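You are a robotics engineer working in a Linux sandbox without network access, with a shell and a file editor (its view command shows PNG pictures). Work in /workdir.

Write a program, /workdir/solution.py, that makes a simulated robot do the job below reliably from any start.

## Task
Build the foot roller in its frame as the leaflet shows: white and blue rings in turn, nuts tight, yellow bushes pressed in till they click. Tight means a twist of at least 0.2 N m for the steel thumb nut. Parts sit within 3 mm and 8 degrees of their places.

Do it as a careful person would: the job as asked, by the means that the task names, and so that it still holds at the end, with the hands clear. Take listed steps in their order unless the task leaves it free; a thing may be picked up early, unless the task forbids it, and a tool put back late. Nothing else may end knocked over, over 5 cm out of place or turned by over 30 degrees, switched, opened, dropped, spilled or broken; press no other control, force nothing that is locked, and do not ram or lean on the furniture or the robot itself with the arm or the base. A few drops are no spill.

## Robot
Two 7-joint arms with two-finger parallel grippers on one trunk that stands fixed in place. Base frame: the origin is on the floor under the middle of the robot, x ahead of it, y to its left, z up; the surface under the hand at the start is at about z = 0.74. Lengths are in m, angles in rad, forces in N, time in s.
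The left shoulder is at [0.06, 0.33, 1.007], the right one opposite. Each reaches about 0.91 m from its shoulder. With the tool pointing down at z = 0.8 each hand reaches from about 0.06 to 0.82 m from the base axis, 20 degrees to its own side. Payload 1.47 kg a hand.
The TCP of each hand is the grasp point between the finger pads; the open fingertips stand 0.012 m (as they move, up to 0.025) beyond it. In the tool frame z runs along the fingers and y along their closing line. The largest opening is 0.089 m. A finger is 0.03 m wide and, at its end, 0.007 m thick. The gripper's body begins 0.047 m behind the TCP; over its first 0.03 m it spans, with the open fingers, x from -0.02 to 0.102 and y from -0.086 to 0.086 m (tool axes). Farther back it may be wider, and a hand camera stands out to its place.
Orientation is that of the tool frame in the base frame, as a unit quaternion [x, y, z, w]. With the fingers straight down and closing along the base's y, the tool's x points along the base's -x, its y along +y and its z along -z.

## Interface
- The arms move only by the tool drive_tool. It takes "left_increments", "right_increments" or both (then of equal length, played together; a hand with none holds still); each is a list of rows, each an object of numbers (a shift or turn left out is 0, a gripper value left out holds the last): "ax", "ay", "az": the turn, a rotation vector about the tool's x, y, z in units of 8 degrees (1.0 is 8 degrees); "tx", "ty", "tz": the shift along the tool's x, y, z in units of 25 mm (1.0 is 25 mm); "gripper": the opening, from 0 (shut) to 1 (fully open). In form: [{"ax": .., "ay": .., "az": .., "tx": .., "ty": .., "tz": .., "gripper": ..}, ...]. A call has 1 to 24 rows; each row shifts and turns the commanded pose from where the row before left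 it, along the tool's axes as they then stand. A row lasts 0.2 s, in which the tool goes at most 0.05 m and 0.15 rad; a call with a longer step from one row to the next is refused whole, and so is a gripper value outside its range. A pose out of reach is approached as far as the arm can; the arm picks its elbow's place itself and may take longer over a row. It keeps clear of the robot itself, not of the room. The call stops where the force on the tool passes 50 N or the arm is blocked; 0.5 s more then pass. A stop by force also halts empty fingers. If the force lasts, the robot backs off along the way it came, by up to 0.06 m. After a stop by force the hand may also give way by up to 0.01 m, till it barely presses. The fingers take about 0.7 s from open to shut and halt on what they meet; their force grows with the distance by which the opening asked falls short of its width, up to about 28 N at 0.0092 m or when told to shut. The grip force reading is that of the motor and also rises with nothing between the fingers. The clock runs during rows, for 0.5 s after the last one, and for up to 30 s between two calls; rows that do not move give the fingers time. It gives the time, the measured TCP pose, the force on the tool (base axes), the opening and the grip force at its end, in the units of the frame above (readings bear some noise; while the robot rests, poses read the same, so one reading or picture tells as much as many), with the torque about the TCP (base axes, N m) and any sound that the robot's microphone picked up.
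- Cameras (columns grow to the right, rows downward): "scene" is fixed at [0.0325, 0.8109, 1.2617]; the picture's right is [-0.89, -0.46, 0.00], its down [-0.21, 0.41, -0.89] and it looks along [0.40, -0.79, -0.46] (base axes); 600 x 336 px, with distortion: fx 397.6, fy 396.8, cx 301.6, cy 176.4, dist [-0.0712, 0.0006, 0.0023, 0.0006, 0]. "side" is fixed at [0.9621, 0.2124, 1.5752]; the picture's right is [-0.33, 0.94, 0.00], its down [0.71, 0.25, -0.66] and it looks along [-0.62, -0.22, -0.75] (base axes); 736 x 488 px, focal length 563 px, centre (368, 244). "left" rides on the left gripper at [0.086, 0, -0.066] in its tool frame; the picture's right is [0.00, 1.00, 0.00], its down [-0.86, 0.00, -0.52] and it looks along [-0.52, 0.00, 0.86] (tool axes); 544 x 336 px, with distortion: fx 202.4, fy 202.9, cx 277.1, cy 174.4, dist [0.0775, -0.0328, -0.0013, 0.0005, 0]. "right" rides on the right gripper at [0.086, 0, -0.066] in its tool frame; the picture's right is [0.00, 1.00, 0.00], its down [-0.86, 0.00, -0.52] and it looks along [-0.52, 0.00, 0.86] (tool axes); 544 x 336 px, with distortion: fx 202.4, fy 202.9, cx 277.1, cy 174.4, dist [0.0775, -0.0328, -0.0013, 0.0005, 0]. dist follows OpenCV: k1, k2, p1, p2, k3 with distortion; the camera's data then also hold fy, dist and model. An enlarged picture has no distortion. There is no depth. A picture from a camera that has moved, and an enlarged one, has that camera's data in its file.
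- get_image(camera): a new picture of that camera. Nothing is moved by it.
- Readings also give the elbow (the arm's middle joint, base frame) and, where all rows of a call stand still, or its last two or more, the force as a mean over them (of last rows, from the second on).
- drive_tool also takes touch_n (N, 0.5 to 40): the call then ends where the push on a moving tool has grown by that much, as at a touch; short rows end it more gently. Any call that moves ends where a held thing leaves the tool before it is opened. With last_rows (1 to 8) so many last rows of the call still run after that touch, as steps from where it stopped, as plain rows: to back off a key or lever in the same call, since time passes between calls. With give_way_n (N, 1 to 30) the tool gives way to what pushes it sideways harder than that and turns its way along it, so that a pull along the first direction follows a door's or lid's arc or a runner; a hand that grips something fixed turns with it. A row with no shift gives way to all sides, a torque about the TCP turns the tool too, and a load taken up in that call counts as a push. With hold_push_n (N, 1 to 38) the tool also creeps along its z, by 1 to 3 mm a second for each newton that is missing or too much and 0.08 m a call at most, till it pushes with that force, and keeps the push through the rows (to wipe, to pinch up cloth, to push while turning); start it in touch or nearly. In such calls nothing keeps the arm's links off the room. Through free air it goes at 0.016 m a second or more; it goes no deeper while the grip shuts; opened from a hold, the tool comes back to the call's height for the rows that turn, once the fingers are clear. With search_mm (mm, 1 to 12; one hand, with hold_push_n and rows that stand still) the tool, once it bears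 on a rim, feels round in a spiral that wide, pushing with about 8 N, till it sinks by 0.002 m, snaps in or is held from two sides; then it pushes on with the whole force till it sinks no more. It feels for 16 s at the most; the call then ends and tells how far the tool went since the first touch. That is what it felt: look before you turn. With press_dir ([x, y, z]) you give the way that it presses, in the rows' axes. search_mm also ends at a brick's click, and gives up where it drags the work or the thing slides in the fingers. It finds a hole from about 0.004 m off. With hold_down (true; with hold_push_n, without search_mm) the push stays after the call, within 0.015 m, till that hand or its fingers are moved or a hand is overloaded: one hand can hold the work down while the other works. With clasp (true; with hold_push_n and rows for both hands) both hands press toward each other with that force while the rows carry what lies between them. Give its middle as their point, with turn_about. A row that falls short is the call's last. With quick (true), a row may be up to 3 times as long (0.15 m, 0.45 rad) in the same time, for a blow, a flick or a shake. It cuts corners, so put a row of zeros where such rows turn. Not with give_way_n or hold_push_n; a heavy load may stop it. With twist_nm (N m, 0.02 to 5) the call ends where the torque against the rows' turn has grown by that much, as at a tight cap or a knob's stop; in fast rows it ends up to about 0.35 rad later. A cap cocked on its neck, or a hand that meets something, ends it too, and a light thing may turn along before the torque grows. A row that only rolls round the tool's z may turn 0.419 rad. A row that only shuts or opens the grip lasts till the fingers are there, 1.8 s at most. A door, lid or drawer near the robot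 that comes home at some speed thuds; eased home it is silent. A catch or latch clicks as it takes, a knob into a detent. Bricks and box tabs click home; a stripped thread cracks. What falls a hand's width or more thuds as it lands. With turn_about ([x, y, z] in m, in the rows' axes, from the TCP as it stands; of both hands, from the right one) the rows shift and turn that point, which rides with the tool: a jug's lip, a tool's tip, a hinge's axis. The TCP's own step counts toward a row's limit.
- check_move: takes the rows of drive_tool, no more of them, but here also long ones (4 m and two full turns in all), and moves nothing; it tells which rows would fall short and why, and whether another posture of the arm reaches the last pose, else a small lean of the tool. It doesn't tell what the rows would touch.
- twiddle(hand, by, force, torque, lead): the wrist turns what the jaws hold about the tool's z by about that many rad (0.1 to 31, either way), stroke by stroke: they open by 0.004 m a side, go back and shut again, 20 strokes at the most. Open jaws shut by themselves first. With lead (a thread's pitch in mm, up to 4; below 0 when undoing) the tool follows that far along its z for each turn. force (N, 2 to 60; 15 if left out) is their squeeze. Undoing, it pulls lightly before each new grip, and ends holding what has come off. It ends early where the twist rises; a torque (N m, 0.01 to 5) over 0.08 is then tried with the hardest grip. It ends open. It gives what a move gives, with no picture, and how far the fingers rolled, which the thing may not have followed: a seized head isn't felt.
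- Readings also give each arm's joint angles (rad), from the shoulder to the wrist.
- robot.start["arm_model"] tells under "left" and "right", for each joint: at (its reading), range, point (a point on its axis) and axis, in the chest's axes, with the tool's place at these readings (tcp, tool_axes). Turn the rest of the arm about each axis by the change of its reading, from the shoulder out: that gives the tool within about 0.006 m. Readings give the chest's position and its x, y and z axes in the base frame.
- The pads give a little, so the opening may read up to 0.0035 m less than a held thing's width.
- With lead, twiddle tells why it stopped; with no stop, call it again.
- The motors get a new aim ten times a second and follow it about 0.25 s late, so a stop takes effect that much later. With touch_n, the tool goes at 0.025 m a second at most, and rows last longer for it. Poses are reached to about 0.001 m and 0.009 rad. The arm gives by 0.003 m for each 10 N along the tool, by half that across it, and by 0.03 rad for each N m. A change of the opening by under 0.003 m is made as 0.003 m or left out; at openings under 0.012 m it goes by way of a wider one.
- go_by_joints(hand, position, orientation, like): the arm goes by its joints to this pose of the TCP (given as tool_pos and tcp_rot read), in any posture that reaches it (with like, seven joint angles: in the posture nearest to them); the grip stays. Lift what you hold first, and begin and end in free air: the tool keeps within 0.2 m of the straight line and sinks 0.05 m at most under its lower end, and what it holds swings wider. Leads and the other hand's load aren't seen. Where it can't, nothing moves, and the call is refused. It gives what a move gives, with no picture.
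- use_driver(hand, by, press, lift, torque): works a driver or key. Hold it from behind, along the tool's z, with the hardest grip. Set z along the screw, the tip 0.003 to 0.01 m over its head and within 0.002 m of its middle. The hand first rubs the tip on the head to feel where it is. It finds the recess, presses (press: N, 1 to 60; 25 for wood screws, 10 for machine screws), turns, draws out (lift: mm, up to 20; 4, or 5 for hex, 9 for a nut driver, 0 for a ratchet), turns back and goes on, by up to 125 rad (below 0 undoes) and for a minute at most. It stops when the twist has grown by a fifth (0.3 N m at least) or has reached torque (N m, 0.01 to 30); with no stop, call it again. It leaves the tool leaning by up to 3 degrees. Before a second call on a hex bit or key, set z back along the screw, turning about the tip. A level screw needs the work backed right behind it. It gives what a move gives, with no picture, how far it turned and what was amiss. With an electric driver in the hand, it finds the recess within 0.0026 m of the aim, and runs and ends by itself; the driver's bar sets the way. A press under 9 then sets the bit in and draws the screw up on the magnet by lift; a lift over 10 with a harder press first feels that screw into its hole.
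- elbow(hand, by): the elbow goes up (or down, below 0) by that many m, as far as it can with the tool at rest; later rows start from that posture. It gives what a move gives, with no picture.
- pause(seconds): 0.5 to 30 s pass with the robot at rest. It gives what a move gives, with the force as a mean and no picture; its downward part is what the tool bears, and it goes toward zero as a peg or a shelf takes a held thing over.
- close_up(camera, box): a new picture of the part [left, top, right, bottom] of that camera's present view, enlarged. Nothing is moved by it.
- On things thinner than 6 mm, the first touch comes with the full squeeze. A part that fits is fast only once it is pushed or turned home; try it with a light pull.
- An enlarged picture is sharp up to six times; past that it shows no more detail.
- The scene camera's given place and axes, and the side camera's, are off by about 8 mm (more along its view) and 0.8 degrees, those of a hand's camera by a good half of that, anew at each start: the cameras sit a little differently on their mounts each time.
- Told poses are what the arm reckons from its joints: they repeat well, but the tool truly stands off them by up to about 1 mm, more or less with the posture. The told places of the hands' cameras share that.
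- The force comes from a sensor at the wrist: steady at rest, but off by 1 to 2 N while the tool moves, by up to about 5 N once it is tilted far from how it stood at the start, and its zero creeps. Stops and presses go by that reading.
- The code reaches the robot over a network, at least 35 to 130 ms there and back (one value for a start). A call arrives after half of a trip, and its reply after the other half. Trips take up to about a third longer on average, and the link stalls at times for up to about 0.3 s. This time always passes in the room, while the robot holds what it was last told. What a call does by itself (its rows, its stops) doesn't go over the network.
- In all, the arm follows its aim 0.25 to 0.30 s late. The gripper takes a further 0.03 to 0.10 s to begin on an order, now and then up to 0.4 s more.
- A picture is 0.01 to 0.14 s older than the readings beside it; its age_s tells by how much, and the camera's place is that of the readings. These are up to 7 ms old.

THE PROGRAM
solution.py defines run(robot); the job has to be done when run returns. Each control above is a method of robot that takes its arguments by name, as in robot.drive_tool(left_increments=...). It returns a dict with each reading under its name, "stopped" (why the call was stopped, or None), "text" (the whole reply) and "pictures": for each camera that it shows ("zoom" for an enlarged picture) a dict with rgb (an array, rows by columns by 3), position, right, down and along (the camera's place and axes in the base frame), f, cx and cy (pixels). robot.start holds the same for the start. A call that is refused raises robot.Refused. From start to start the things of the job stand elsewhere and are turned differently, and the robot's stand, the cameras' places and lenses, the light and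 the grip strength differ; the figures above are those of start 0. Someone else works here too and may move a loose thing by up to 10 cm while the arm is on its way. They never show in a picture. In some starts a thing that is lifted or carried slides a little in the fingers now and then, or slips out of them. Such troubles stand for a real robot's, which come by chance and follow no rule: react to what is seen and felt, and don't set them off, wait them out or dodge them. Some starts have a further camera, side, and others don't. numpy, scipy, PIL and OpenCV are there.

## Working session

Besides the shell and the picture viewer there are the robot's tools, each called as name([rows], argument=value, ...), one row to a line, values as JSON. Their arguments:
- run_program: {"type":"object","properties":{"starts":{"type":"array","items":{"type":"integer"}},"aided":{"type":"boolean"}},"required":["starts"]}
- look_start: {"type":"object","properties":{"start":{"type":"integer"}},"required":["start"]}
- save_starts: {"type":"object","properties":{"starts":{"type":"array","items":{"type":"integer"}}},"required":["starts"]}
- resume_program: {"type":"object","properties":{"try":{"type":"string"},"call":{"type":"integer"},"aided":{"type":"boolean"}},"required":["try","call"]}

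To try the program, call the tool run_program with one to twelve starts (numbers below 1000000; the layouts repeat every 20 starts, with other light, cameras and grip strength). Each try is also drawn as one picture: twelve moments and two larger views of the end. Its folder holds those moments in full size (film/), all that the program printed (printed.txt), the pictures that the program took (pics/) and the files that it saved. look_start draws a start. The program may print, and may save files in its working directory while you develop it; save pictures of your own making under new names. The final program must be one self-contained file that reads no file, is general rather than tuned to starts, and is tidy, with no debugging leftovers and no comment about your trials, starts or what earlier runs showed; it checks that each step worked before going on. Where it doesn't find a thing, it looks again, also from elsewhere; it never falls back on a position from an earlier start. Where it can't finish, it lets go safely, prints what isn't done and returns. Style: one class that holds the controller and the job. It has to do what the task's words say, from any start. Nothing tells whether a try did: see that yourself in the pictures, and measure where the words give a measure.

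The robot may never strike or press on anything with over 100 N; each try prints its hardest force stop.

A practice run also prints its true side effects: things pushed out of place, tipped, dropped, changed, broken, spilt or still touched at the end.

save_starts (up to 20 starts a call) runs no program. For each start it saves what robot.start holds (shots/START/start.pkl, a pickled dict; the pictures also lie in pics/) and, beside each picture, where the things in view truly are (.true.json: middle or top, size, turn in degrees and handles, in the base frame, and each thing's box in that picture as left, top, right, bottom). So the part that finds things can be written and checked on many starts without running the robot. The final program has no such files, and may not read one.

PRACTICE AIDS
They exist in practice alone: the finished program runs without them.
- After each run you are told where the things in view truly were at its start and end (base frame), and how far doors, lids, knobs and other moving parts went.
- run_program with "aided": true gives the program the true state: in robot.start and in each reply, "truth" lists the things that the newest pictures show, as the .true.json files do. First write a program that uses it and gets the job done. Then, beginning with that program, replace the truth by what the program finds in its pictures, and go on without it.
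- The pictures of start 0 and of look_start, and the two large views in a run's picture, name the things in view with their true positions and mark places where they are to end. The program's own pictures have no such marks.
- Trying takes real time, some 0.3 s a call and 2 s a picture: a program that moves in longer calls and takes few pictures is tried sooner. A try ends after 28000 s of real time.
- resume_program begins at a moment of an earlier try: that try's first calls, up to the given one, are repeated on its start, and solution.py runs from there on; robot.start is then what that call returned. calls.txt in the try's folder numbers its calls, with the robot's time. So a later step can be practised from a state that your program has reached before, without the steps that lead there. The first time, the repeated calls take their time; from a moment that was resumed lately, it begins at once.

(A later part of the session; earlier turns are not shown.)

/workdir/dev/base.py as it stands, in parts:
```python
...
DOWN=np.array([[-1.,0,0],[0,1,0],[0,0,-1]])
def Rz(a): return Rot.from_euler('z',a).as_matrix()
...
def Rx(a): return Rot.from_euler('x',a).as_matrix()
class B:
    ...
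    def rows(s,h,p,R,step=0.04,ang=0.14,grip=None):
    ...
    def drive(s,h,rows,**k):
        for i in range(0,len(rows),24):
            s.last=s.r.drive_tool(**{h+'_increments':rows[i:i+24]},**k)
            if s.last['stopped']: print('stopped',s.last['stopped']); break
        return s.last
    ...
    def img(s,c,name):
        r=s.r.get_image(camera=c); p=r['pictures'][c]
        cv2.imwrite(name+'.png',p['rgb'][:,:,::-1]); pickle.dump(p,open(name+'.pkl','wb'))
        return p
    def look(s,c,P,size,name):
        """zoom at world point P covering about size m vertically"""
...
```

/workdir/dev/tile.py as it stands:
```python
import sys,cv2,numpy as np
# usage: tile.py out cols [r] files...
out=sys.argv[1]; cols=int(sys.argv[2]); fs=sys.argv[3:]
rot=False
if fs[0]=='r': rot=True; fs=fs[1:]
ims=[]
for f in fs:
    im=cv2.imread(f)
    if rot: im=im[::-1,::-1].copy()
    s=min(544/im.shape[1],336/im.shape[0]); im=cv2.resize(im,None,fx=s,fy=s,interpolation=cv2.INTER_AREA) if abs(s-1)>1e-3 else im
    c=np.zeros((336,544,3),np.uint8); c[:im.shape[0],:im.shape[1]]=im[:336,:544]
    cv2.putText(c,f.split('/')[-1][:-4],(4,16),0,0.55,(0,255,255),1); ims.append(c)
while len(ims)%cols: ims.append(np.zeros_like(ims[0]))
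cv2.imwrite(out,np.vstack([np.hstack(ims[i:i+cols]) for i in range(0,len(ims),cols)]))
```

View /workdir/dev/t2.png

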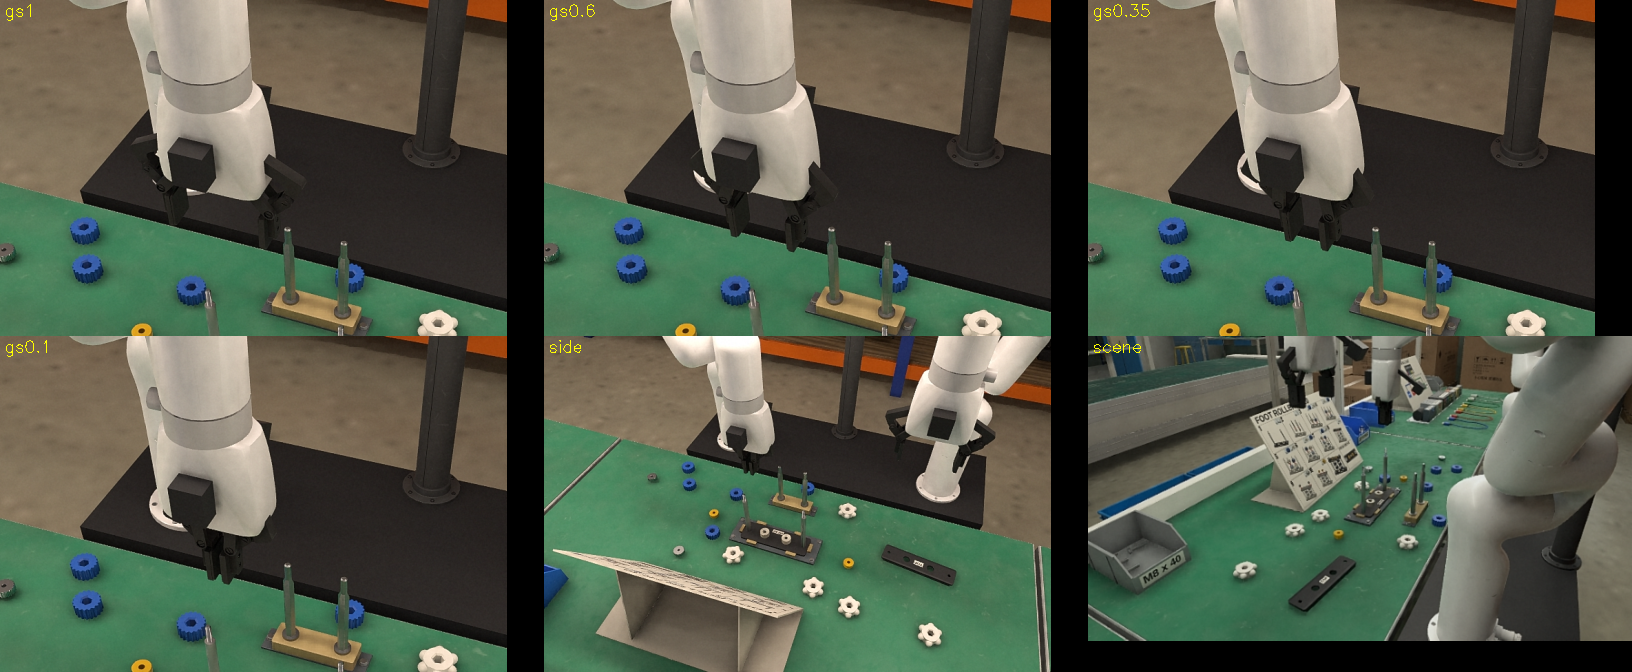

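```bash
cd /workdir; cat > dev/vis.py <<'E'
import numpy as np, cv2, pickle, glob
from scipy.spatial.transform import Rotation as Rot
from scipy.optimize import least_squares
from scipy.ndimage import map_coordinates
def load(f): 
    p=pickle.load(open(f,'rb'))
    A=np.array([p['right'],p['down'],p['along']]).T
    u,_,vt=np.linalg.svd(A); p['A']=u@vt
    return p
def campose(p,d):
    return p['position']+p['A']@d[3:6], p['A']@Rot.from_rotvec(d[:3]).as_matrix()
OFF=0.0
def proj(p,P,d,off=None):
    C,A=campose(p,d); q=(np.asarray(P)-C)@A
    x=q[...,:2]/q[...,2:]
    if p.get('dist') is not None:
        k1,k2,p1,p2,k3=p['dist']; r2=(x**2).sum(-1); a,b=x[...,0],x[...,1]; rad=1+k1*r2+k2*r2**2+k3*r2**3
        x=np.stack([a*rad+2*p1*a*b+p2*(r2+2*a*a), b*rad+p1*(r2+2*b*b)+2*p2*a*b],-1)
    return x*[p['f'],p.get('fy',p['f'])]+[p['cx'],p['cy']]-(OFF if off is None else off)
def ray(p,uv,d):
    C,A=campose(p,d); uv=np.asarray(uv,float)+OFF
    x=(uv-[p['cx'],p['cy']])/[p['f'],p.get('fy',p['f'])]
    return C,np.concatenate([x,np.ones(x.shape[:-1]+(1,))],-1)@A.T
def onplane(p,uv,z,d):
    C,r=ray(p,uv,d); return C+r*((z-C[2])/r[...,2])[...,None]
def label_corners(p):
    g=p['rgb'].astype(np.float32).mean(2)
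    m=(cv2.GaussianBlur(g,(0,0),1)>135).astype(np.uint8)
    best=None
    for c in cv2.findContours(m,cv2.RETR_EXTERNAL,cv2.CHAIN_APPROX_NONE)[0]:
        a=cv2.contourArea(c)
        if a<1000: continue
        q=cv2.approxPolyDP(c,0.02*cv2.arcLength(c,True),True)
        if len(q)==4 and abs(cv2.contourArea(q)/a-1)<0.07:
            dd=np.linalg.norm(q.reshape(4,2).mean(0)-[272,166])
            if best is None or dd<best[0]: best=(dd,q.reshape(4,2).astype(float))
    if best is None: return None
    q=best[1]
    for it in range(2):
        lines=[]
        for i in range(4):
            a,b=q[i],q[(i+1)%4]; t=(b-a)/np.linalg.norm(b-a); n=np.array([t[1],-t[0]])
            if n@(a-q.mean(0))<0: n=-n
            s=np.linspace(0.1,0.9,40)[:,None]*(b-a)+a; o=np.linspace(-4,4,33)
            S=s[:,None]+o[None,:,None]*n
            v=map_coordinates(g,[S[...,1],S[...,0]],order=1)
            gr=np.clip(-np.diff(v,axis=1),0,None)**2; off=(gr*(o[1:]+o[:-1])/2).sum(1)/gr.sum(1)
            e=s+off[:,None]*n; l=cv2.fitLine(e.astype('f4'),cv2.DIST_HUBER,0,0.001,0.001).ravel()
            lines.append(np.cross([l[2],l[3],1],[l[2]+l[0],l[3]+l[1],1]))
        q=np.array([(lambda h:h[:2]/h[2])(np.cross(lines[i-1],lines[i])) for i in range(4)])
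    return q
E
cat > dev/cal1.py <<'E'
import sys; sys.path.insert(0,'dev')
from vis import *
ps=[load(f) for f in sorted(glob.glob('runs/004_start0/cal*.pkl'))]
obs=[]
for i,p in enumerate(ps):
    q=label_corners(p)
    if q is None: print('miss',i); continue
    W=onplane(p,q,0.752,np.zeros(6)); c=W.mean(0)
    sg=np.sign(W[:,:2]-c[:2]); obs.append((i,p,q,sg)); print(i,c.round(4),np.ptp(W,axis=0).round(4))
def res(x,obs):
    d=x[:6]; out=[]
    for i,p,q,sg in obs:
        P=np.c_[(sg*x[10:12]/2)@Rot.from_euler('z',x[9]).as_matrix()[:2,:2].T+x[6:8],np.full(4,x[8])]
        out.append((proj(p,P,d,x[12])-q)*np.linalg.norm(P[0]-p['position'])/p['f']*1000)
    return np.concatenate(out).ravel()
x0=np.r_[np.zeros(6),0.388,-0.05,0.752,0,0.01,0.026,0]
for sub in [obs,[o for o in obs if o[0] not in (6,7)],[o for o in obs if o[0] in (0,1,2,3,9,11)]]:
    r=least_squares(res,x0,args=(sub,),x_scale='jac'); print((r.x*1000).round(2), np.sqrt(np.mean(r.fun**2)))
    print(res(r.x,obs).reshape(-1,4,2).mean(1).round(2).tolist())
E
python3 dev/cal1.py
```

```text
0 [ 0.3895 -0.0516  0.752 ] [0.0101 0.0301 0.    ]
1 [ 0.3897 -0.0515  0.752 ] [0.0102 0.0302 0.    ]
2 [ 0.3899 -0.0517  0.752 ] [0.0103 0.0303 0.    ]
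3 [ 0.3903 -0.0519  0.752 ] [0.0102 0.0302 0.    ]
4 [ 0.3899 -0.0516  0.752 ] [0.0101 0.0301 0.    ]
5 [ 0.3896 -0.0516  0.752 ] [0.0102 0.0303 0.    ]
6 [ 0.3882 -0.0519  0.752 ] [0.0101 0.0301 0.    ]
7 [ 0.3908 -0.0515  0.752 ] [0.0102 0.0303 0.    ]
8 [ 0.3867 -0.0535  0.752 ] [0.0102 0.0303 0.    ]
9 [ 0.3834 -0.0524  0.752 ] [0.0102 0.0303 0.    ]
10 [ 0.3816 -0.0498  0.752 ] [0.0102 0.0303 0.    ]
11 [ 0.3821 -0.0463  0.752 ] [0.0102 0.0302 0.    ]
12 [ 0.3856 -0.0442  0.752 ] [0.0102 0.0303 0.    ]
13 [ 0.3887 -0.0451  0.752 ] [0.0102 0.0303 0.    ]
[ 7.4000e+00  2.2200e+00 -3.2000e-01  1.9700e+00  6.0000e-02 -3.8300e+00
  3.8602e+02 -4.8890e+01  7.5500e+02  2.1300e+00  1.0140e+01  3.0160e+01
  9.8529e+02] 0.09278703774833545
[[0.15, 0.11], [-0.1, -0.07], [-0.07, 0.06], [0.13, -0.01], [-0.06, -0.05], [-0.09, 0.03], [0.16, 0.06], [-0.0, 0.07], [-0.01, -0.18], [-0.09, 0.12], [-0.1, 0.09], [0.01, -0.13], [0.04, -0.1], [0.03, -0.03]]
[ 6.6000e+00  2.7000e+00  1.2000e-01  2.0300e+00 -7.8000e-01 -2.4800e+00
  3.8603e+02 -4.8870e+01  7.5337e+02  1.8900e+00  1.0140e+01  3.0170e+01
 -4.7090e+01] 0.08920671580457296
[[0.14, 0.12], [-0.07, -0.04], [0.0, 0.09], [0.14, -0.01], [-0.06, -0.06], [-0.11, 0.08], [0.24, 0.68], [0.0, -0.44], [0.02, -0.18], [-0.06, 0.12], [-0.09, 0.08], [0.01, -0.12], [0.03, -0.09], [0.04, 0.0]]
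[ 1.02000e+00  7.92000e+00  1.01000e+00  2.16000e+00 -2.03500e+01
  2.93500e+01  3.86000e+02 -4.88500e+01  7.15210e+02  2.31000e+00
  1.01300e+01  3.02000e+01 -7.00277e+03] 0.05507354799177836
[[0.04, 0.04], [-0.07, -0.04], [0.04, 0.04], [0.0, -0.0], [-0.77, 0.23], [-0.42, -0.2], [0.47, 16.24], [-0.29, -15.05], [0.06, -0.33], [-0.06, -0.01], [-0.05, -0.05], [0.03, -0.03], [-0.2, -0.26], [0.16, -0.13]]
```

```bash
cd /workdir; cat > dev/cal2.py <<'E'
import sys; sys.path.insert(0,'dev')
from vis import *
import vis
# pixel convention: same pose, different zoom
for off in (0,0.5,1):
    vis.OFF=off
    out=[]
    for n in ('a1','a2'):
        p=load(f'runs/003_start0/{n}.pkl'); q=label_corners(p); out.append(onplane(p,q,0.754,np.zeros(6)).mean(0)[:2]*1000); 
    print(off,out[0]-out[1])
vis.OFF=0.5
ps=[load(f) for f in sorted(glob.glob('runs/004_start0/cal*.pkl'))]
obs=[]
for i,p in enumerate(ps):
    q=label_corners(p)
    W=onplane(p,q,0.752,np.zeros(6)); c=W.mean(0)
    sg=np.sign(W[:,:2]-c[:2]); obs.append((i,p,q,sg))
def res(x,obs):
    d=x[:6]; out=[]
    for i,p,q,sg in obs:
        P=np.c_[(sg*x[10:12]/2)@Rot.from_euler('z',x[9]).as_matrix()[:2,:2].T+x[6:8],np.full(4,x[8])]
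        out.append((proj(p,P,d)-q)*np.linalg.norm(P[0]-p['position'])/p['f']*1000)
    return np.concatenate(out).ravel()
x0=np.r_[np.zeros(6),0.388,-0.05,0.752,0,0.01,0.026]
r=least_squares(res,x0,args=(obs,),x_scale='jac'); np.set_printoptions(suppress=True); print((r.x*1000).round(2), np.sqrt(np.mean(r.fun**2)))
np.save('dev/d0right.npy',r.x[:6])
E
python3 dev/cal2.py
cat > dev/rect.py <<'E'
import sys; sys.path.insert(0,'dev')
from vis import *
import vis; vis.OFF=0.5
D0=np.load('dev/d0right.npy')
def rect(f,O,U,V,half=(27,16.8),d=D0,grid=5,name=None):
    """view of plane through O spanned by U (right) and V (up), ticks in mm"""
    p=load(f); s=272/half[0]
    u=(np.arange(544)-272)/s/1000; v=(168-np.arange(336))/s/1000
    P=np.array(O)+u[None,:,None]*np.array(U)+v[:,None,None]*np.array(V)
    uv=proj(p,P,d).astype('f4'); im=cv2.remap(p['rgb'],uv[...,0],uv[...,1],cv2.INTER_CUBIC)[:,:,::-1].copy()
    ov=im.copy()
    for k in range(-200,201,grid):
        c=(0,0,255) if k==0 else (255,255,0)
        cv2.line(ov,(int(round(272+k*s)),0),(int(round(272+k*s)),336),c,1); cv2.line(ov,(0,int(round(168-k*s))),(544,int(round(168-k*s))),c,1)
    im=cv2.addWeighted(im,0.7,ov,0.3,0)
    cv2.putText(im,(name or f.split('/')[-1][:-4])+f' grid{grid} {np.round(O,4)}',(4,14),0,0.45,(0,255,255),1)
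    return im
def side(f,O,d=D0,**k):
    p=load(f); C,_=campose(p,d); w=np.array(O)-C; U=np.array([w[1],-w[0],0]); U/=np.linalg.norm(U)
    return rect(f,O,U,[0,0,1],d=d,**k)
def top(f,O,**k): return rect(f,O,[0,-1,0],[1,0,0],**k)
def save(ims,out,cols=3):
    while len(ims)%cols: ims.append(np.zeros_like(ims[0]))
    cv2.imwrite(out,np.vstack([np.hstack(ims[i:i+cols]) for i in range(0,len(ims),cols)]))
E
cat > dev/m1.py <<'E'
import sys; sys.path.insert(0,'dev')
from rect import *
R='runs/004_start0/';Q='runs/003_start0/'
save([top(R+'jig00.pkl',[0.405,-0.049,0.768],half=(45,)),top(R+'jig09.pkl',[0.405,-0.049,0.768],half=(45,)),top(R+'jig02.pkl',[0.405,-0.049,0.768],half=(45,)),
 side(R+'postR09.pkl',[0.405,-0.125,0.885],half=(34,)),side(R+'postL13.pkl',[0.405,0.027,0.885],half=(34,)),side(R+'s4.pkl',[0.405,-0.125,0.885],half=(34,)),
 side(R+'s1.pkl',[0.275,-0.085,0.865],half=(40,)),side(R+'s3.pkl',[0.275,-0.085,0.765],half=(34,)),top(Q+'b1.pkl',[0.275,-0.085,0.883],half=(16,),grid=2),
 top(Q+'d1.pkl',[0.296,-0.216,0.758],half=(32,)),top(Q+'d2.pkl',[0.384,-0.241,0.756],half=(27,)),top(Q+'e1.pkl',[0.525,-0.267,0.755],half=(27,))],'dev/t1.png')
E
python3 dev/m1.py
```

```text
0 [-0.05547969 -0.10370535]
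0.5 [0.07737555 0.0453853 ]
1 [0.21041863 0.19468672]
[  7.11   2.4   -0.3    2.02   0.1   -3.86 386.02 -48.89 755.01   2.12
  10.14  30.17] 0.09295119977496803
```

View /workdir/dev/t1.png

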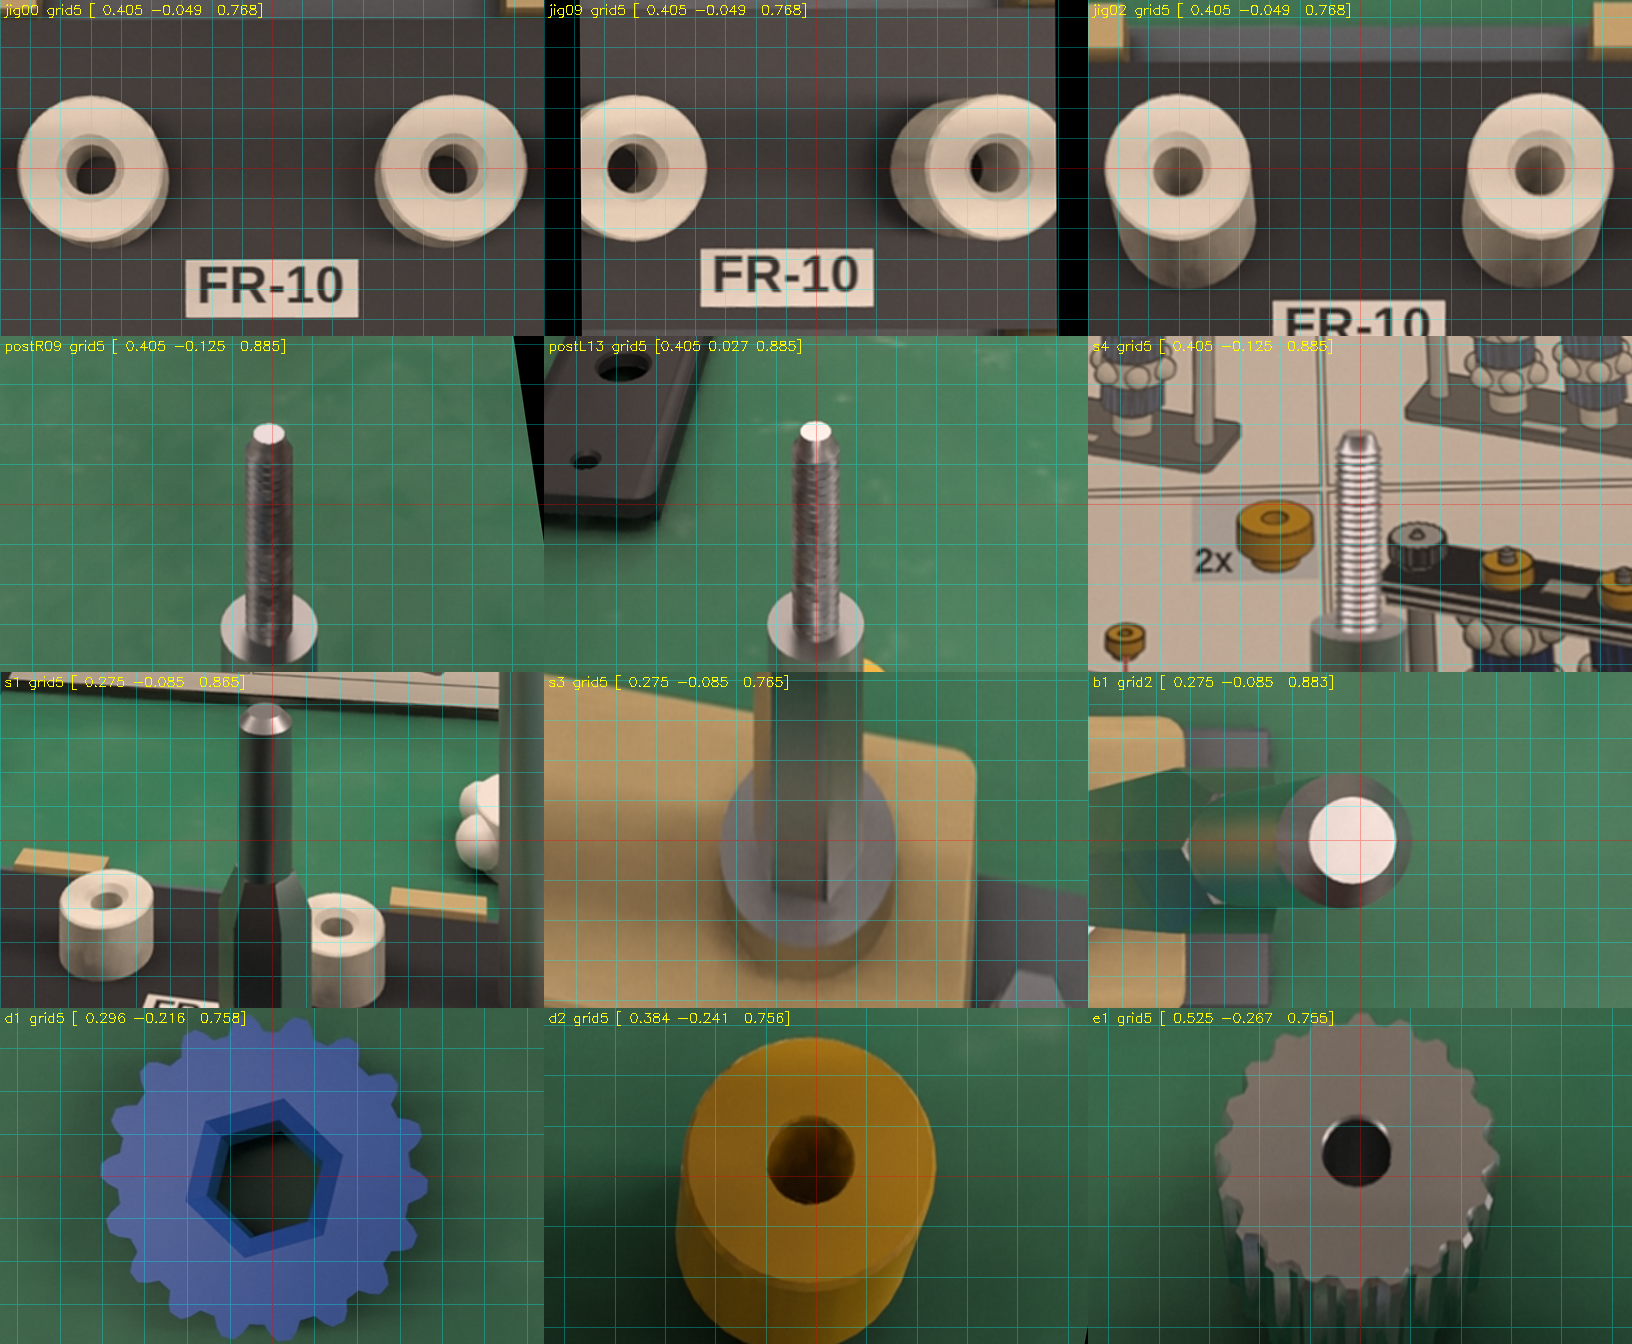

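```bash
cd /workdir; cat >> dev/base.py <<'E'
    def rd(s,tag,h='right'):
        l=s.last
        print(tag,l['time'],l[h+'_tool_pos'],l[h+'_tcp_rot'],'F',l[h+'_ft_force'],'M',l[h+'_moment'],'g',l[h+'_finger_gap'],l[h+'_gripper_force'],l['stopped'],[x for x in l['text'].split('\n') if not x.startswith(('left_','right_','chest','time','right j','left j'))])
    def pause(s,t=0.5): s.last=s.r.pause(seconds=t)
    def mv(s,h,p,R,n=1,**k):
        s.drive(h,s.rows(h,p,R,**k))
        for i in range(n):
            s.pause(); s.drive(h,s.rows(h,p,R))
    def grip(s,h,gap): s.drive(h,[dict(gripper=float(np.clip(gap/0.089,0,1)))])
    def down(s,h,d,touch,step=0.004,**k):
        n=int(np.ceil(abs(d)/step)); return s.drive(h,[dict(tz=d/n/0.025)]*n,touch_n=touch,**k)
E
cat dev/base.py > solution.py; cat >> solution.py <<'E'
def run(robot):
    b=B(robot); h='right'; R=Rz(-np.pi/2)@DOWN
    b.mv('left',[0.35,0.42,1.05],DOWN,0)
    b.mv(h,[0.275,-0.085,0.95],R,grip=0.4); b.rd('above')
    for ax in ('tx','ty'):
        out=[]
        for k in range(16):
            b.drive(h,[{ax:0.01 if k<8 else -0.01}]); out.append(tuple(np.round((np.array(b.last['right_tool_pos'])-[0.275,-0.085,0.95])*1000,1).tolist()))
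        print(ax,out)
    for k in range(10):
        b.drive(h,[dict(tz=0.2)]*2); b.rd('dn')
    b.look(h,[0.275,-0.085,0.85],0.08,'a0')
    b.grip(h,0); b.rd('gripped')
    b.look(h,[0.275,-0.085,0.85],0.08,'a1')
    b.drive(h,[dict(tz=-0.3)]*5); b.rd('lift')
    b.mv(h,[0.405,-0.079,0.885],R); b.rd('over')
    b.look(h,[0.405,-0.079,0.785],0.05,'a2')
    b.down(h,0.035,6,step=0.002); b.rd('touch')
    b.pause(); b.rd('pause')
    b.drive(h,[{}]); b.rd('zero')
    b.look(h,[0.405,-0.079,0.785],0.05,'a3')
    b.grip(h,0.03); b.rd('open')
    b.down(h,0.03,3); b.rd('palm')
    b.mv(h,[0.405,-0.079,0.95],R,0)
    b.look(h,[0.405,-0.079,0.83],0.14,'a4')
    # blue ring
    Rg=Rz(np.radians(-44))@DOWN
    b.mv(h,[0.296,-0.216,0.95],Rg,0,grip=0.6)
    b.mv(h,[0.296,-0.216,0.80],Rg)
    b.down(h,0.06,3); b.rd('table')
    b.drive(h,[dict(tz=-0.007/0.025)]); b.rd('up')
    b.look(h,[0.296,-0.216,0.75],0.06,'b0')
    b.grip(h,0); b.rd('gripped')
    b.look(h,[0.296,-0.216,0.75],0.06,'b1')
    b.mv(h,[0.296,-0.216,0.94],Rg,0); b.rd('lifted')
    b.mv(h,[0.405,-0.079,0.935],R); b.rd('over')
    b.look(h,[0.405,-0.079,0.905],0.07,'b2')
    for k in range(9):
        b.down(h,0.01,3); b.rd('dn')
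        if b.last['stopped']: break
    b.img(h,'b3')
    b.grip(h,0.052); b.rd('open')
    b.pause(); b.rd('p')
    b.mv(h,[0.405,-0.079,0.95],R,0)
    b.look(h,[0.405,-0.079,0.78],0.06,'b4')
    b.mv('left',[0.405,0.17,0.98],Rx(-0.9)@Rz(np.pi/2)@DOWN,0); b.rd('left','left'); print(b.last['text'])
    b.img('left','c0')
    b.img('scene','c1')
E
```

```text
(no output)
```

run_program(starts=[0])

```text
start 0: the program ran to its end; ended at 87 s after 89 calls; force stops 0; side effects: none; picture: runs/005_start0/film.png
truly, at the start (base frame, m): hexagon shaft middle [0.275, -0.015, 0.815], turned -90.0 degrees; knobbed ring middle [0.488, -0.132, 0.749], turned -122.0 degrees; ribbed ring middle [0.243, -0.406, 0.749], turned -174.0 degrees; knobbed ring middle [0.508, 0.088, 0.749], turned 133.0 degrees; ribbed ring middle [0.204, -0.029, 0.749], turned -101.0 degrees; knobbed ring middle [0.531, 0.363, 0.749], turned 121.0 degrees; hexagon shaft middle [0.275, -0.085, 0.815], turned -90.0 degrees; ribbed ring middle [0.307, -0.364, 0.749], turned 50.0 degrees; knobbed ring middle [0.247, 0.103, 0.749], turned 70.0 degrees; ribbed ring middle [0.442, -0.216, 0.749], turned -68.0 degrees; knobbed ring middle [0.527, 0.181, 0.749], turned 70.0 degrees; ribbed ring middle [0.296, -0.216, 0.749], turned -44.0 degrees; side plate middle [0.356, 0.314, 0.745], turned -97.0 degrees; flanged bush middle [0.415, 0.149, 0.748], turned 54.0 degrees; steel thumb nut middle [0.525, -0.267, 0.747], turned -94.0 degrees; flanged bush middle [0.384, -0.241, 0.748], turned -35.0 degrees
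truly, at the end (base frame, m): hexagon shaft middle [0.275, -0.015, 0.815], turned -90.0 degrees; knobbed ring middle [0.488, -0.132, 0.749], turned -122.0 degrees; ribbed ring middle [0.243, -0.406, 0.749], turned -174.0 degrees; knobbed ring middle [0.508, 0.088, 0.749], turned 133.0 degrees; ribbed ring middle [0.204, -0.029, 0.749], turned -101.0 degrees; knobbed ring middle [0.531, 0.363, 0.749], turned 121.0 degrees; hexagon shaft middle [0.405, -0.08, 0.823], turned -90.0 degrees; ribbed ring middle [0.307, -0.364, 0.749], turned 50.0 degrees; knobbed ring middle [0.247, 0.103, 0.749], turned 70.0 degrees; ribbed ring middle [0.442, -0.216, 0.749], turned -68.0 degrees; knobbed ring middle [0.527, 0.181, 0.749], turned 70.0 degrees; ribbed ring middle [0.405, -0.08, 0.871], turned -90.0 degrees; side plate middle [0.356, 0.314, 0.745], turned -97.0 degrees; flanged bush middle [0.415, 0.149, 0.748], turned 54.0 degrees; steel thumb nut middle [0.525, -0.267, 0.747], turned -94.0 degrees; flanged bush middle [0.384, -0.241, 0.748], turned -35.0 degrees
-0.2156, 0.9402] [0.376, 0.927, -0.002, 0.0] F [-0.1, 0.0, 0.3] M [0.01, -0.01, 0.0] g 0.0363 28.4 None []
over 73.5 [0.405, -0.0783, 0.9357] [0.708, 0.706, 0.0, 0.001] F [0.1, -0.1, 0.1] M [0.01, 0.01, 0.0] g 0.0363 28.2 None []
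dn 74.8 [0.4052, -0.0785, 0.9255] [0.708, 0.706, 0.0, 0.001] F [0.3, -0.1, 0.3] M [0.03, 0.03, 0.0] g 0.0363 27.9 None []
dn 76.0 [0.4053, -0.0787, 0.9157] [0.708, 0.706, 0.0, 0.001] F [0.0, -0.1, 0.1] M [0.02, 0.0, 0.0] g 0.0363 27.8 None []
dn 77.1 [0.4055, -0.0787, 0.9058] [0.708, 0.706, 0.0, 0.001] F [0.0, -0.2, 0.3] M [0.03, 0.0, 0.0] g 0.0363 28.4 None []
dn 78.3 [0.4054, -0.0788, 0.8963] [0.708, 0.706, 0.0, 0.001] F [0.2, -0.2, 0.0] M [0.03, 0.03, 0.0] g 0.0363 28.2 None []
stopped stopped in row 3 (right hand): the force on the tool changed by as much as was asked; the commanded pose now lies on the row's line, as far along as the tool got
dn 79.6 [0.4054, -0.0786, 0.8913] [0.708, 0.706, 0.0, 0.001] F [0.0, -0.4, 0.7] M [0.04, 0.02, 0.0] g 0.0363 28.1 stopped in row 3 (right hand): the force on the tool changed by as much as was asked; the commanded pose now lies on the row's line, as far along as the tool got ["stopped in row 3 (right hand): the force on the tool changed by as much as was asked; the commanded pose now lies on the row's line, as far along as the tool got"]
open 80.6 [0.4054, -0.0789, 0.8914] [0.708, 0.706, 0.001, -0.004] F [-0.1, -0.1, 0.4] M [0.01, -0.01, 0.0] g 0.0519 0.0 None []
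p 81.7 [0.4054, -0.0788, 0.8913] [0.708, 0.706, 0.001, -0.004] F [-0.1, -0.1, 0.5] M [0.01, -0.01, 0.0] g 0.0519 0.0 None []
left 86.7 [0.4041, 0.1707, 0.9802] [0.637, -0.637, 0.308, 0.307] F [-0.7, 0.0, 0.0] M [-0.01, -0.05, 0.1] g 0.0888 0.0 None []
time: 86.7
left_tool_pos: [0.4041, 0.1707, 0.9802]
left_tcp_rot: [0.637, -0.637, 0.308, 0.307]
left_ft_force: [-0.7, 0.0, 0.0]
left_moment: [-0.01, -0.05, 0.1]
left_finger_gap: 0.0888
left_gripper_force: 0.0
left_joint angles: [0.822, -0.487, -0.768, 2.562, 0.705, 0.965, -1.892]
left_elbow: [0.0158, 0.431, 1.2838]
right_tool_pos: [0.4044, -0.0791, 0.9496]
right_tcp_rot: [0.708, 0.706, 0.0, 0.001]
right_ft_force: [0.0, -0.1, 0.1]
right_moment: [0.02, 0.0, 0.0]
right_finger_gap: 0.0519
right_gripper_force: 0.1
right_joint angles: [0.955, -0.129, -0.314, 2.229, -0.049, 1.037, -0.899]
right_elbow: [0.0798, -0.33, 1.3037]
left joints allow a turn about the tool's z of: [2.443, -5.061]
chest position: [-0.0, 0.0001, 1.0069]
chest axes: [[1.0, 0.0, 0.0], [0.0, 1.0, 0.0], [0.0, 0.0, 1.0]]
```

```bash
cd /workdir; R=$(ls -d runs/* | tail -1); echo $R; head -22 $R/printed.txt; python3 dev/tile.py dev/t1.png 3 r $R/{a0,a1,a2,a3,a4,b0,b1,b2,b3,b4,c0,c1}.png
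```

```text
runs/005_start0
above 7.8 [0.2757, -0.0848, 0.9501] [0.708, 0.707, 0.001, 0.002] F [0.3, -0.4, 0.0] M [0.06, 0.04, 0.0] g 0.0351 0.1 None []
tx [(0.7, 0.4, 0.4), (0.7, 0.4, 0.3), (0.1, 1.4, 0.1), (0.2, 1.3, 0.1), (0.2, 1.3, 0.1), (0.2, 1.3, 0.1), (0.2, 1.3, 0.1), (-0.4, 2.0, 0.0), (-0.3, 2.0, 0.0), (0.2, 0.9, 0.2), (0.1, 1.0, 0.2), (0.1, 1.0, 0.2), (0.1, 1.0, 0.2), (0.1, 1.0, 0.2), (0.1, 1.0, 0.2), (0.7, 0.0, 0.0)]
ty [(0.6, 0.1, 0.0), (0.6, 0.1, 0.0), (0.6, 0.1, 0.0), (0.6, 0.1, 0.0), (1.5, 0.7, 0.3), (1.5, 0.7, 0.3), (1.5, 0.7, 0.3), (1.5, 0.7, 0.3), (1.5, 0.7, 0.3), (1.5, 0.7, 0.3), (1.5, 0.7, 0.3), (1.5, 0.7, 0.3), (0.7, 0.2, 0.2), (0.7, 0.2, 0.1), (0.7, 0.2, 0.1), (0.7, 0.2, 0.1)]
dn 33.5 [0.2751, -0.085, 0.9398] [0.708, 0.707, 0.001, 0.002] F [0.3, -0.2, 0.2] M [0.03, 0.05, 0.0] g 0.0351 0.0 None []
dn 34.5 [0.2751, -0.0848, 0.9302] [0.708, 0.707, 0.001, 0.002] F [0.2, -0.2, 0.0] M [0.04, 0.03, 0.0] g 0.0351 0.1 None []
dn 35.4 [0.275, -0.0845, 0.9196] [0.708, 0.707, 0.001, 0.002] F [0.2, -0.1, 0.0] M [0.02, 0.03, 0.0] g 0.0351 0.0 None []
dn 36.4 [0.2755, -0.0848, 0.9096] [0.708, 0.707, 0.001, 0.002] F [0.2, -0.2, 0.1] M [0.03, 0.04, 0.0] g 0.0351 0.1 None []
dn 37.4 [0.2756, -0.0844, 0.9002] [0.708, 0.707, 0.001, 0.001] F [0.1, -0.2, 0.2] M [0.03, 0.02, 0.0] g 0.0351 0.0 None []
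dn 38.3 [0.2754, -0.0847, 0.8899] [0.708, 0.707, 0.001, 0.002] F [0.2, -0.2, 0.2] M [0.03, 0.03, 0.0] g 0.0351 0.1 None []
dn 39.3 [0.2754, -0.0847, 0.8802] [0.708, 0.707, 0.001, 0.002] F [0.1, -0.2, 0.1] M [0.03, 0.02, 0.0] g 0.0351 0.0 None []
dn 40.3 [0.2752, -0.0848, 0.8694] [0.708, 0.707, 0.0, 0.001] F [0.1, -0.2, 0.0] M [0.03, 0.02, 0.0] g 0.0351 0.0 None []
dn 41.2 [0.2753, -0.0845, 0.8604] [0.708, 0.707, 0.001, 0.001] F [0.3, -0.2, 0.0] M [0.04, 0.03, 0.0] g 0.0351 0.0 None []
dn 42.2 [0.276, -0.0853, 0.85] [0.708, 0.707, 0.001, 0.002] F [0.2, -0.1, 0.3] M [0.02, 0.04, 0.0] g 0.0351 0.0 None []
gripped 43.5 [0.2753, -0.0843, 0.85] [0.708, 0.707, 0.001, 0.001] F [-0.3, -0.3, 0.3] M [0.04, 0.04, 0.0] g 0.012 27.8 None []
lift 45.1 [0.2755, -0.0847, 0.8874] [0.708, 0.707, 0.001, 0.001] F [0.1, -0.2, -1.2] M [0.04, 0.02, -0.01] g 0.012 28.0 None []
over 48.3 [0.4047, -0.0793, 0.8858] [0.707, 0.707, -0.001, 0.001] F [0.1, -0.2, -0.9] M [0.04, 0.02, 0.0] g 0.012 27.8 None []
stopped stopped in row 17 (right hand): the force on the tool changed by as much as was asked; the commanded pose now lies on the row's line, as far along as the tool got
touch 52.4 [0.4052, -0.0792, 0.8581] [0.707, 0.707, -0.001, 0.001] F [-0.1, -0.4, 0.7] M [0.03, 0.02, 0.0] g 0.012 27.4 stopped in row 17 (right hand): the force on the tool changed by as much as was asked; the commanded pose now lies on the row's line, as far along as the tool got ["stopped in row 17 (right hand): the force on the tool changed by as much as was asked; the commanded pose now lies on the row's line, as far along as the tool got"]
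pause 53.5 [0.4052, -0.0792, 0.8581] [0.707, 0.707, -0.001, 0.001] F [-0.3, -0.5, 0.5] M [0.04, 0.01, -0.01] g 0.012 28.2 None []
zero 54.2 [0.4052, -0.0792, 0.8581] [0.707, 0.707, -0.001, 0.001] F [-0.2, -0.4, 0.5] M [0.03, 0.02, 0.0] g 0.012 27.8 None []
open 55.3 [0.4052, -0.0791, 0.8581] [0.707, 0.707, -0.001, 0.001] F [0.0, -0.4, 0.3] M [0.06, 0.01, -0.01] g 0.0303 0.0 None []
stopped stopped in row 6 (right hand): the force on the tool changed by as much as was asked; the commanded pose now lies on the row's line, as far along as the tool got
```

```bash
cd /workdir; sed -n 23,30p runs/005_start0/printed.txt | cut -c1-150
```

```text
palm 57.0 [0.4053, -0.0792, 0.8445] [0.708, 0.707, -0.001, 0.001] F [0.2, -0.2, 0.9] M [0.02, 0.04, 0.0] g 0.0303 0.0 stopped in row 6 (right hand): t
stopped stopped in row 11 (right hand): the force on the tool changed by as much as was asked; the commanded pose now lies on the row's line, as far a
table 66.1 [0.2962, -0.2157, 0.7626] [0.375, 0.927, 0.0, 0.002] F [0.2, 0.0, 1.3] M [0.05, 0.02, 0.0] g 0.0531 0.1 stopped in row 11 (right hand): the
up 66.9 [0.2955, -0.216, 0.7691] [0.376, 0.927, 0.001, 0.002] F [0.0, -0.2, 0.2] M [0.03, 0.01, 0.0] g 0.0531 0.1 None []
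gripped 68.1 [0.2958, -0.2159, 0.7691] [0.376, 0.927, 0.001, 0.002] F [0.2, -0.2, 0.2] M [0.04, 0.02, 0.0] g 0.0363 27.9 None []
lifted 69.8 [0.2953, -0.2156, 0.9402] [0.376, 0.927, -0.002, 0.0] F [-0.1, 0.0, 0.3] M [0.01, -0.01, 0.0] g 0.0363 28.4 None []
over 73.5 [0.405, -0.0783, 0.9357] [0.708, 0.706, 0.0, 0.001] F [0.1, -0.1, 0.1] M [0.01, 0.01, 0.0] g 0.0363 28.2 None []
dn 74.8 [0.4052, -0.0785, 0.9255] [0.708, 0.706, 0.0, 0.001] F [0.3, -0.1, 0.3] M [0.03, 0.03, 0.0] g 0.0363 27.9 None []
```

View /workdir/dev/t1.png

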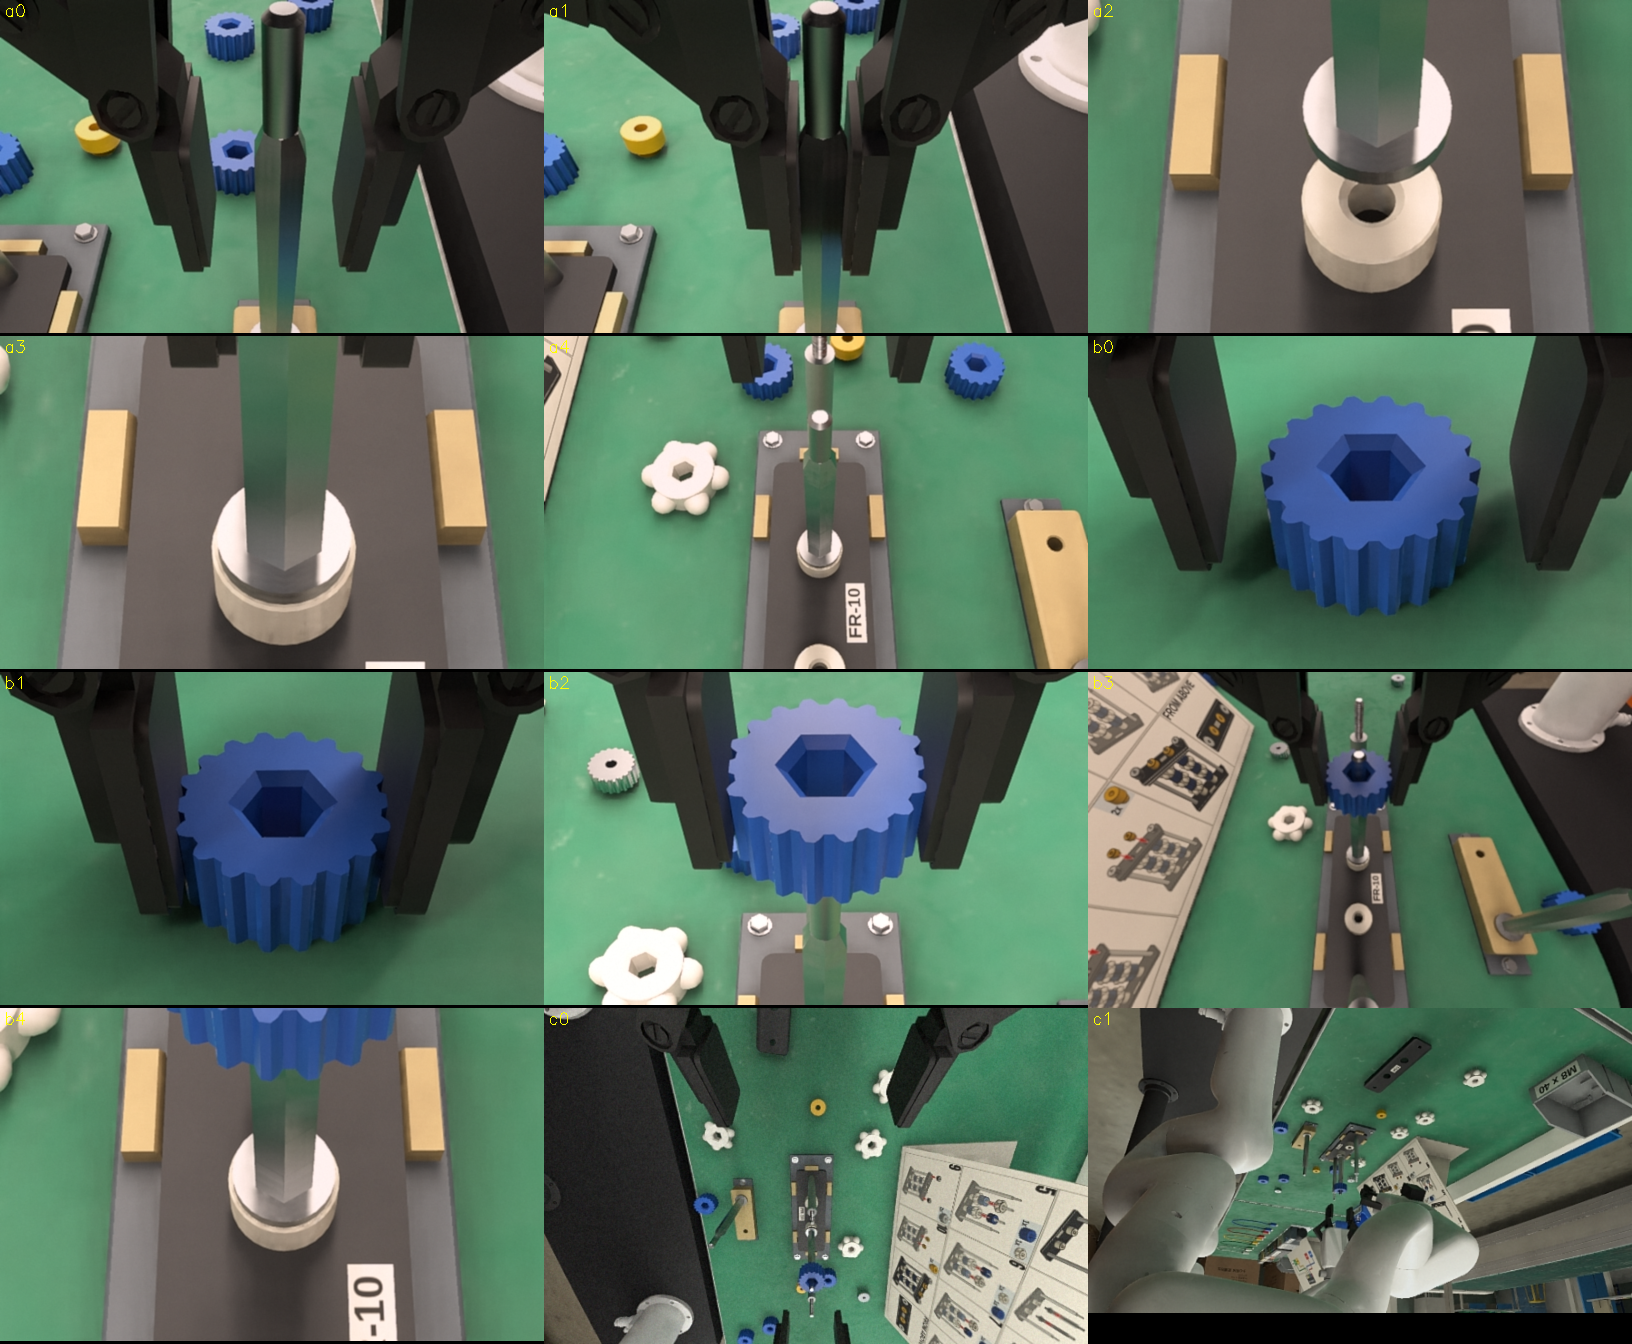

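```bash
cd /workdir; cat dev/base.py > solution.py; cat >> solution.py <<'E'
def run(robot):
    b=B(robot); h='right'; R=Rz(-np.pi/2)@DOWN; RL=Rz(np.pi/2)@DOWN
    b.mv('left',[0.35,0.42,1.05],DOWN,0)
    for ys,yt in ((-0.085,-0.079),(-0.015,-0.019)):
        b.mv(h,[0.275,ys+0.0005,0.95],R,0,grip=0.4)
        b.mv(h,[0.275,ys+0.0005,0.85],R)
        b.grip(h,0); b.drive(h,[dict(tz=-0.3)]*5)
        b.mv(h,[0.405,yt,0.885],R)
        b.down(h,0.035,6); b.rd('touch'); b.grip(h,0.03)
        b.mv(h,[0.405,yt,0.95],R,0)
    Rg=Rz(np.radians(-74))@DOWN
    b.mv(h,[0.296,-0.216,0.95],Rg,0,grip=0.6)
    b.mv(h,[0.296,-0.216,0.772],Rg)
    b.grip(h,0); b.rd('gripped')
    b.mv(h,[0.296,-0.216,0.94],Rg,0)
    b.mv(h,[0.405,-0.079,0.935],R); b.rd('over')
    b.look(h,[0.405,-0.079,0.905],0.07,'b2')
    b.down(h,0.087,3); b.rd('dn')
    b.grip(h,0.052); b.rd('open')
    b.pause(); b.rd('p')
    b.mv(h,[0.405,-0.079,0.95],R,0)
    b.look(h,[0.405,-0.079,0.78],0.06,'b4')
    b.mv(h,[0.405,-0.25,0.90],DOWN,0)
    h='left'; Rg=Rz(np.radians(83))@DOWN
    b.mv(h,[0.356,0.314,0.90],Rg,0,grip=0.72)
    b.mv(h,[0.356,0.314,0.766],Rg)
    b.grip(h,0); b.rd('plate',h)
    b.mv(h,[0.356,0.314,0.935],Rg,0)
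    b.img(h,'p0')
    b.mv(h,[0.405,0.2,1.0],RL,0)
    # view left gripper and the plate's underside with the right camera
    b.mv('right',[0.405,-0.10,0.98],Rx(0.9)@R@Rz(np.pi),0) if False else None
    b.mv('right',[0.405,-0.2,1.0],R,0)
    b.mv('right',[0.405,-0.2,1.0],Rz(-np.pi)@DOWN,0)
    b.mv('right',[0.405,-0.2,1.0],Rz(-1.5*np.pi)@DOWN,0)
    b.mv('right',[0.405,-0.06,0.97],Rx(1.05)@Rz(-1.5*np.pi)@DOWN,0); b.rd('viewer')
    b.img('right','v0'); b.look('right',[0.405,0.2,0.98],0.06,'v1'); b.look('right',[0.405,0.2,1.07],0.25,'v2')
    b.mv(h,[0.405,0.2,1.0],DOWN,0)
    b.look('right',[0.405,0.2,0.98],0.12,'v3'); b.look('right',[0.39,0.2,1.07],0.25,'v4')
    b.mv(h,[0.405,0.2,1.0],RL,0)
    b.mv('right',[0.405,-0.3,1.0],Rz(-1.5*np.pi)@DOWN,0)
    b.mv('right',[0.405,-0.4,1.0],Rz(-np.pi)@DOWN,0)
    b.mv('right',[0.405,-0.45,1.0],R,0)
    b.mv(h,[0.405,-0.05,0.935],RL,2); b.rd('over',h)
    b.img(h,'p1'); b.look(h,[0.405,-0.126,0.91],0.03,'p2'); b.look(h,[0.405,-0.05,0.92],0.04,'p3'); b.look(h,[0.405,0.026,0.92],0.03,'p4')
    b.down(h,0.05,4); b.rd('dn',h)
    b.img(h,'p5')
E
```

```text
(no output)
```

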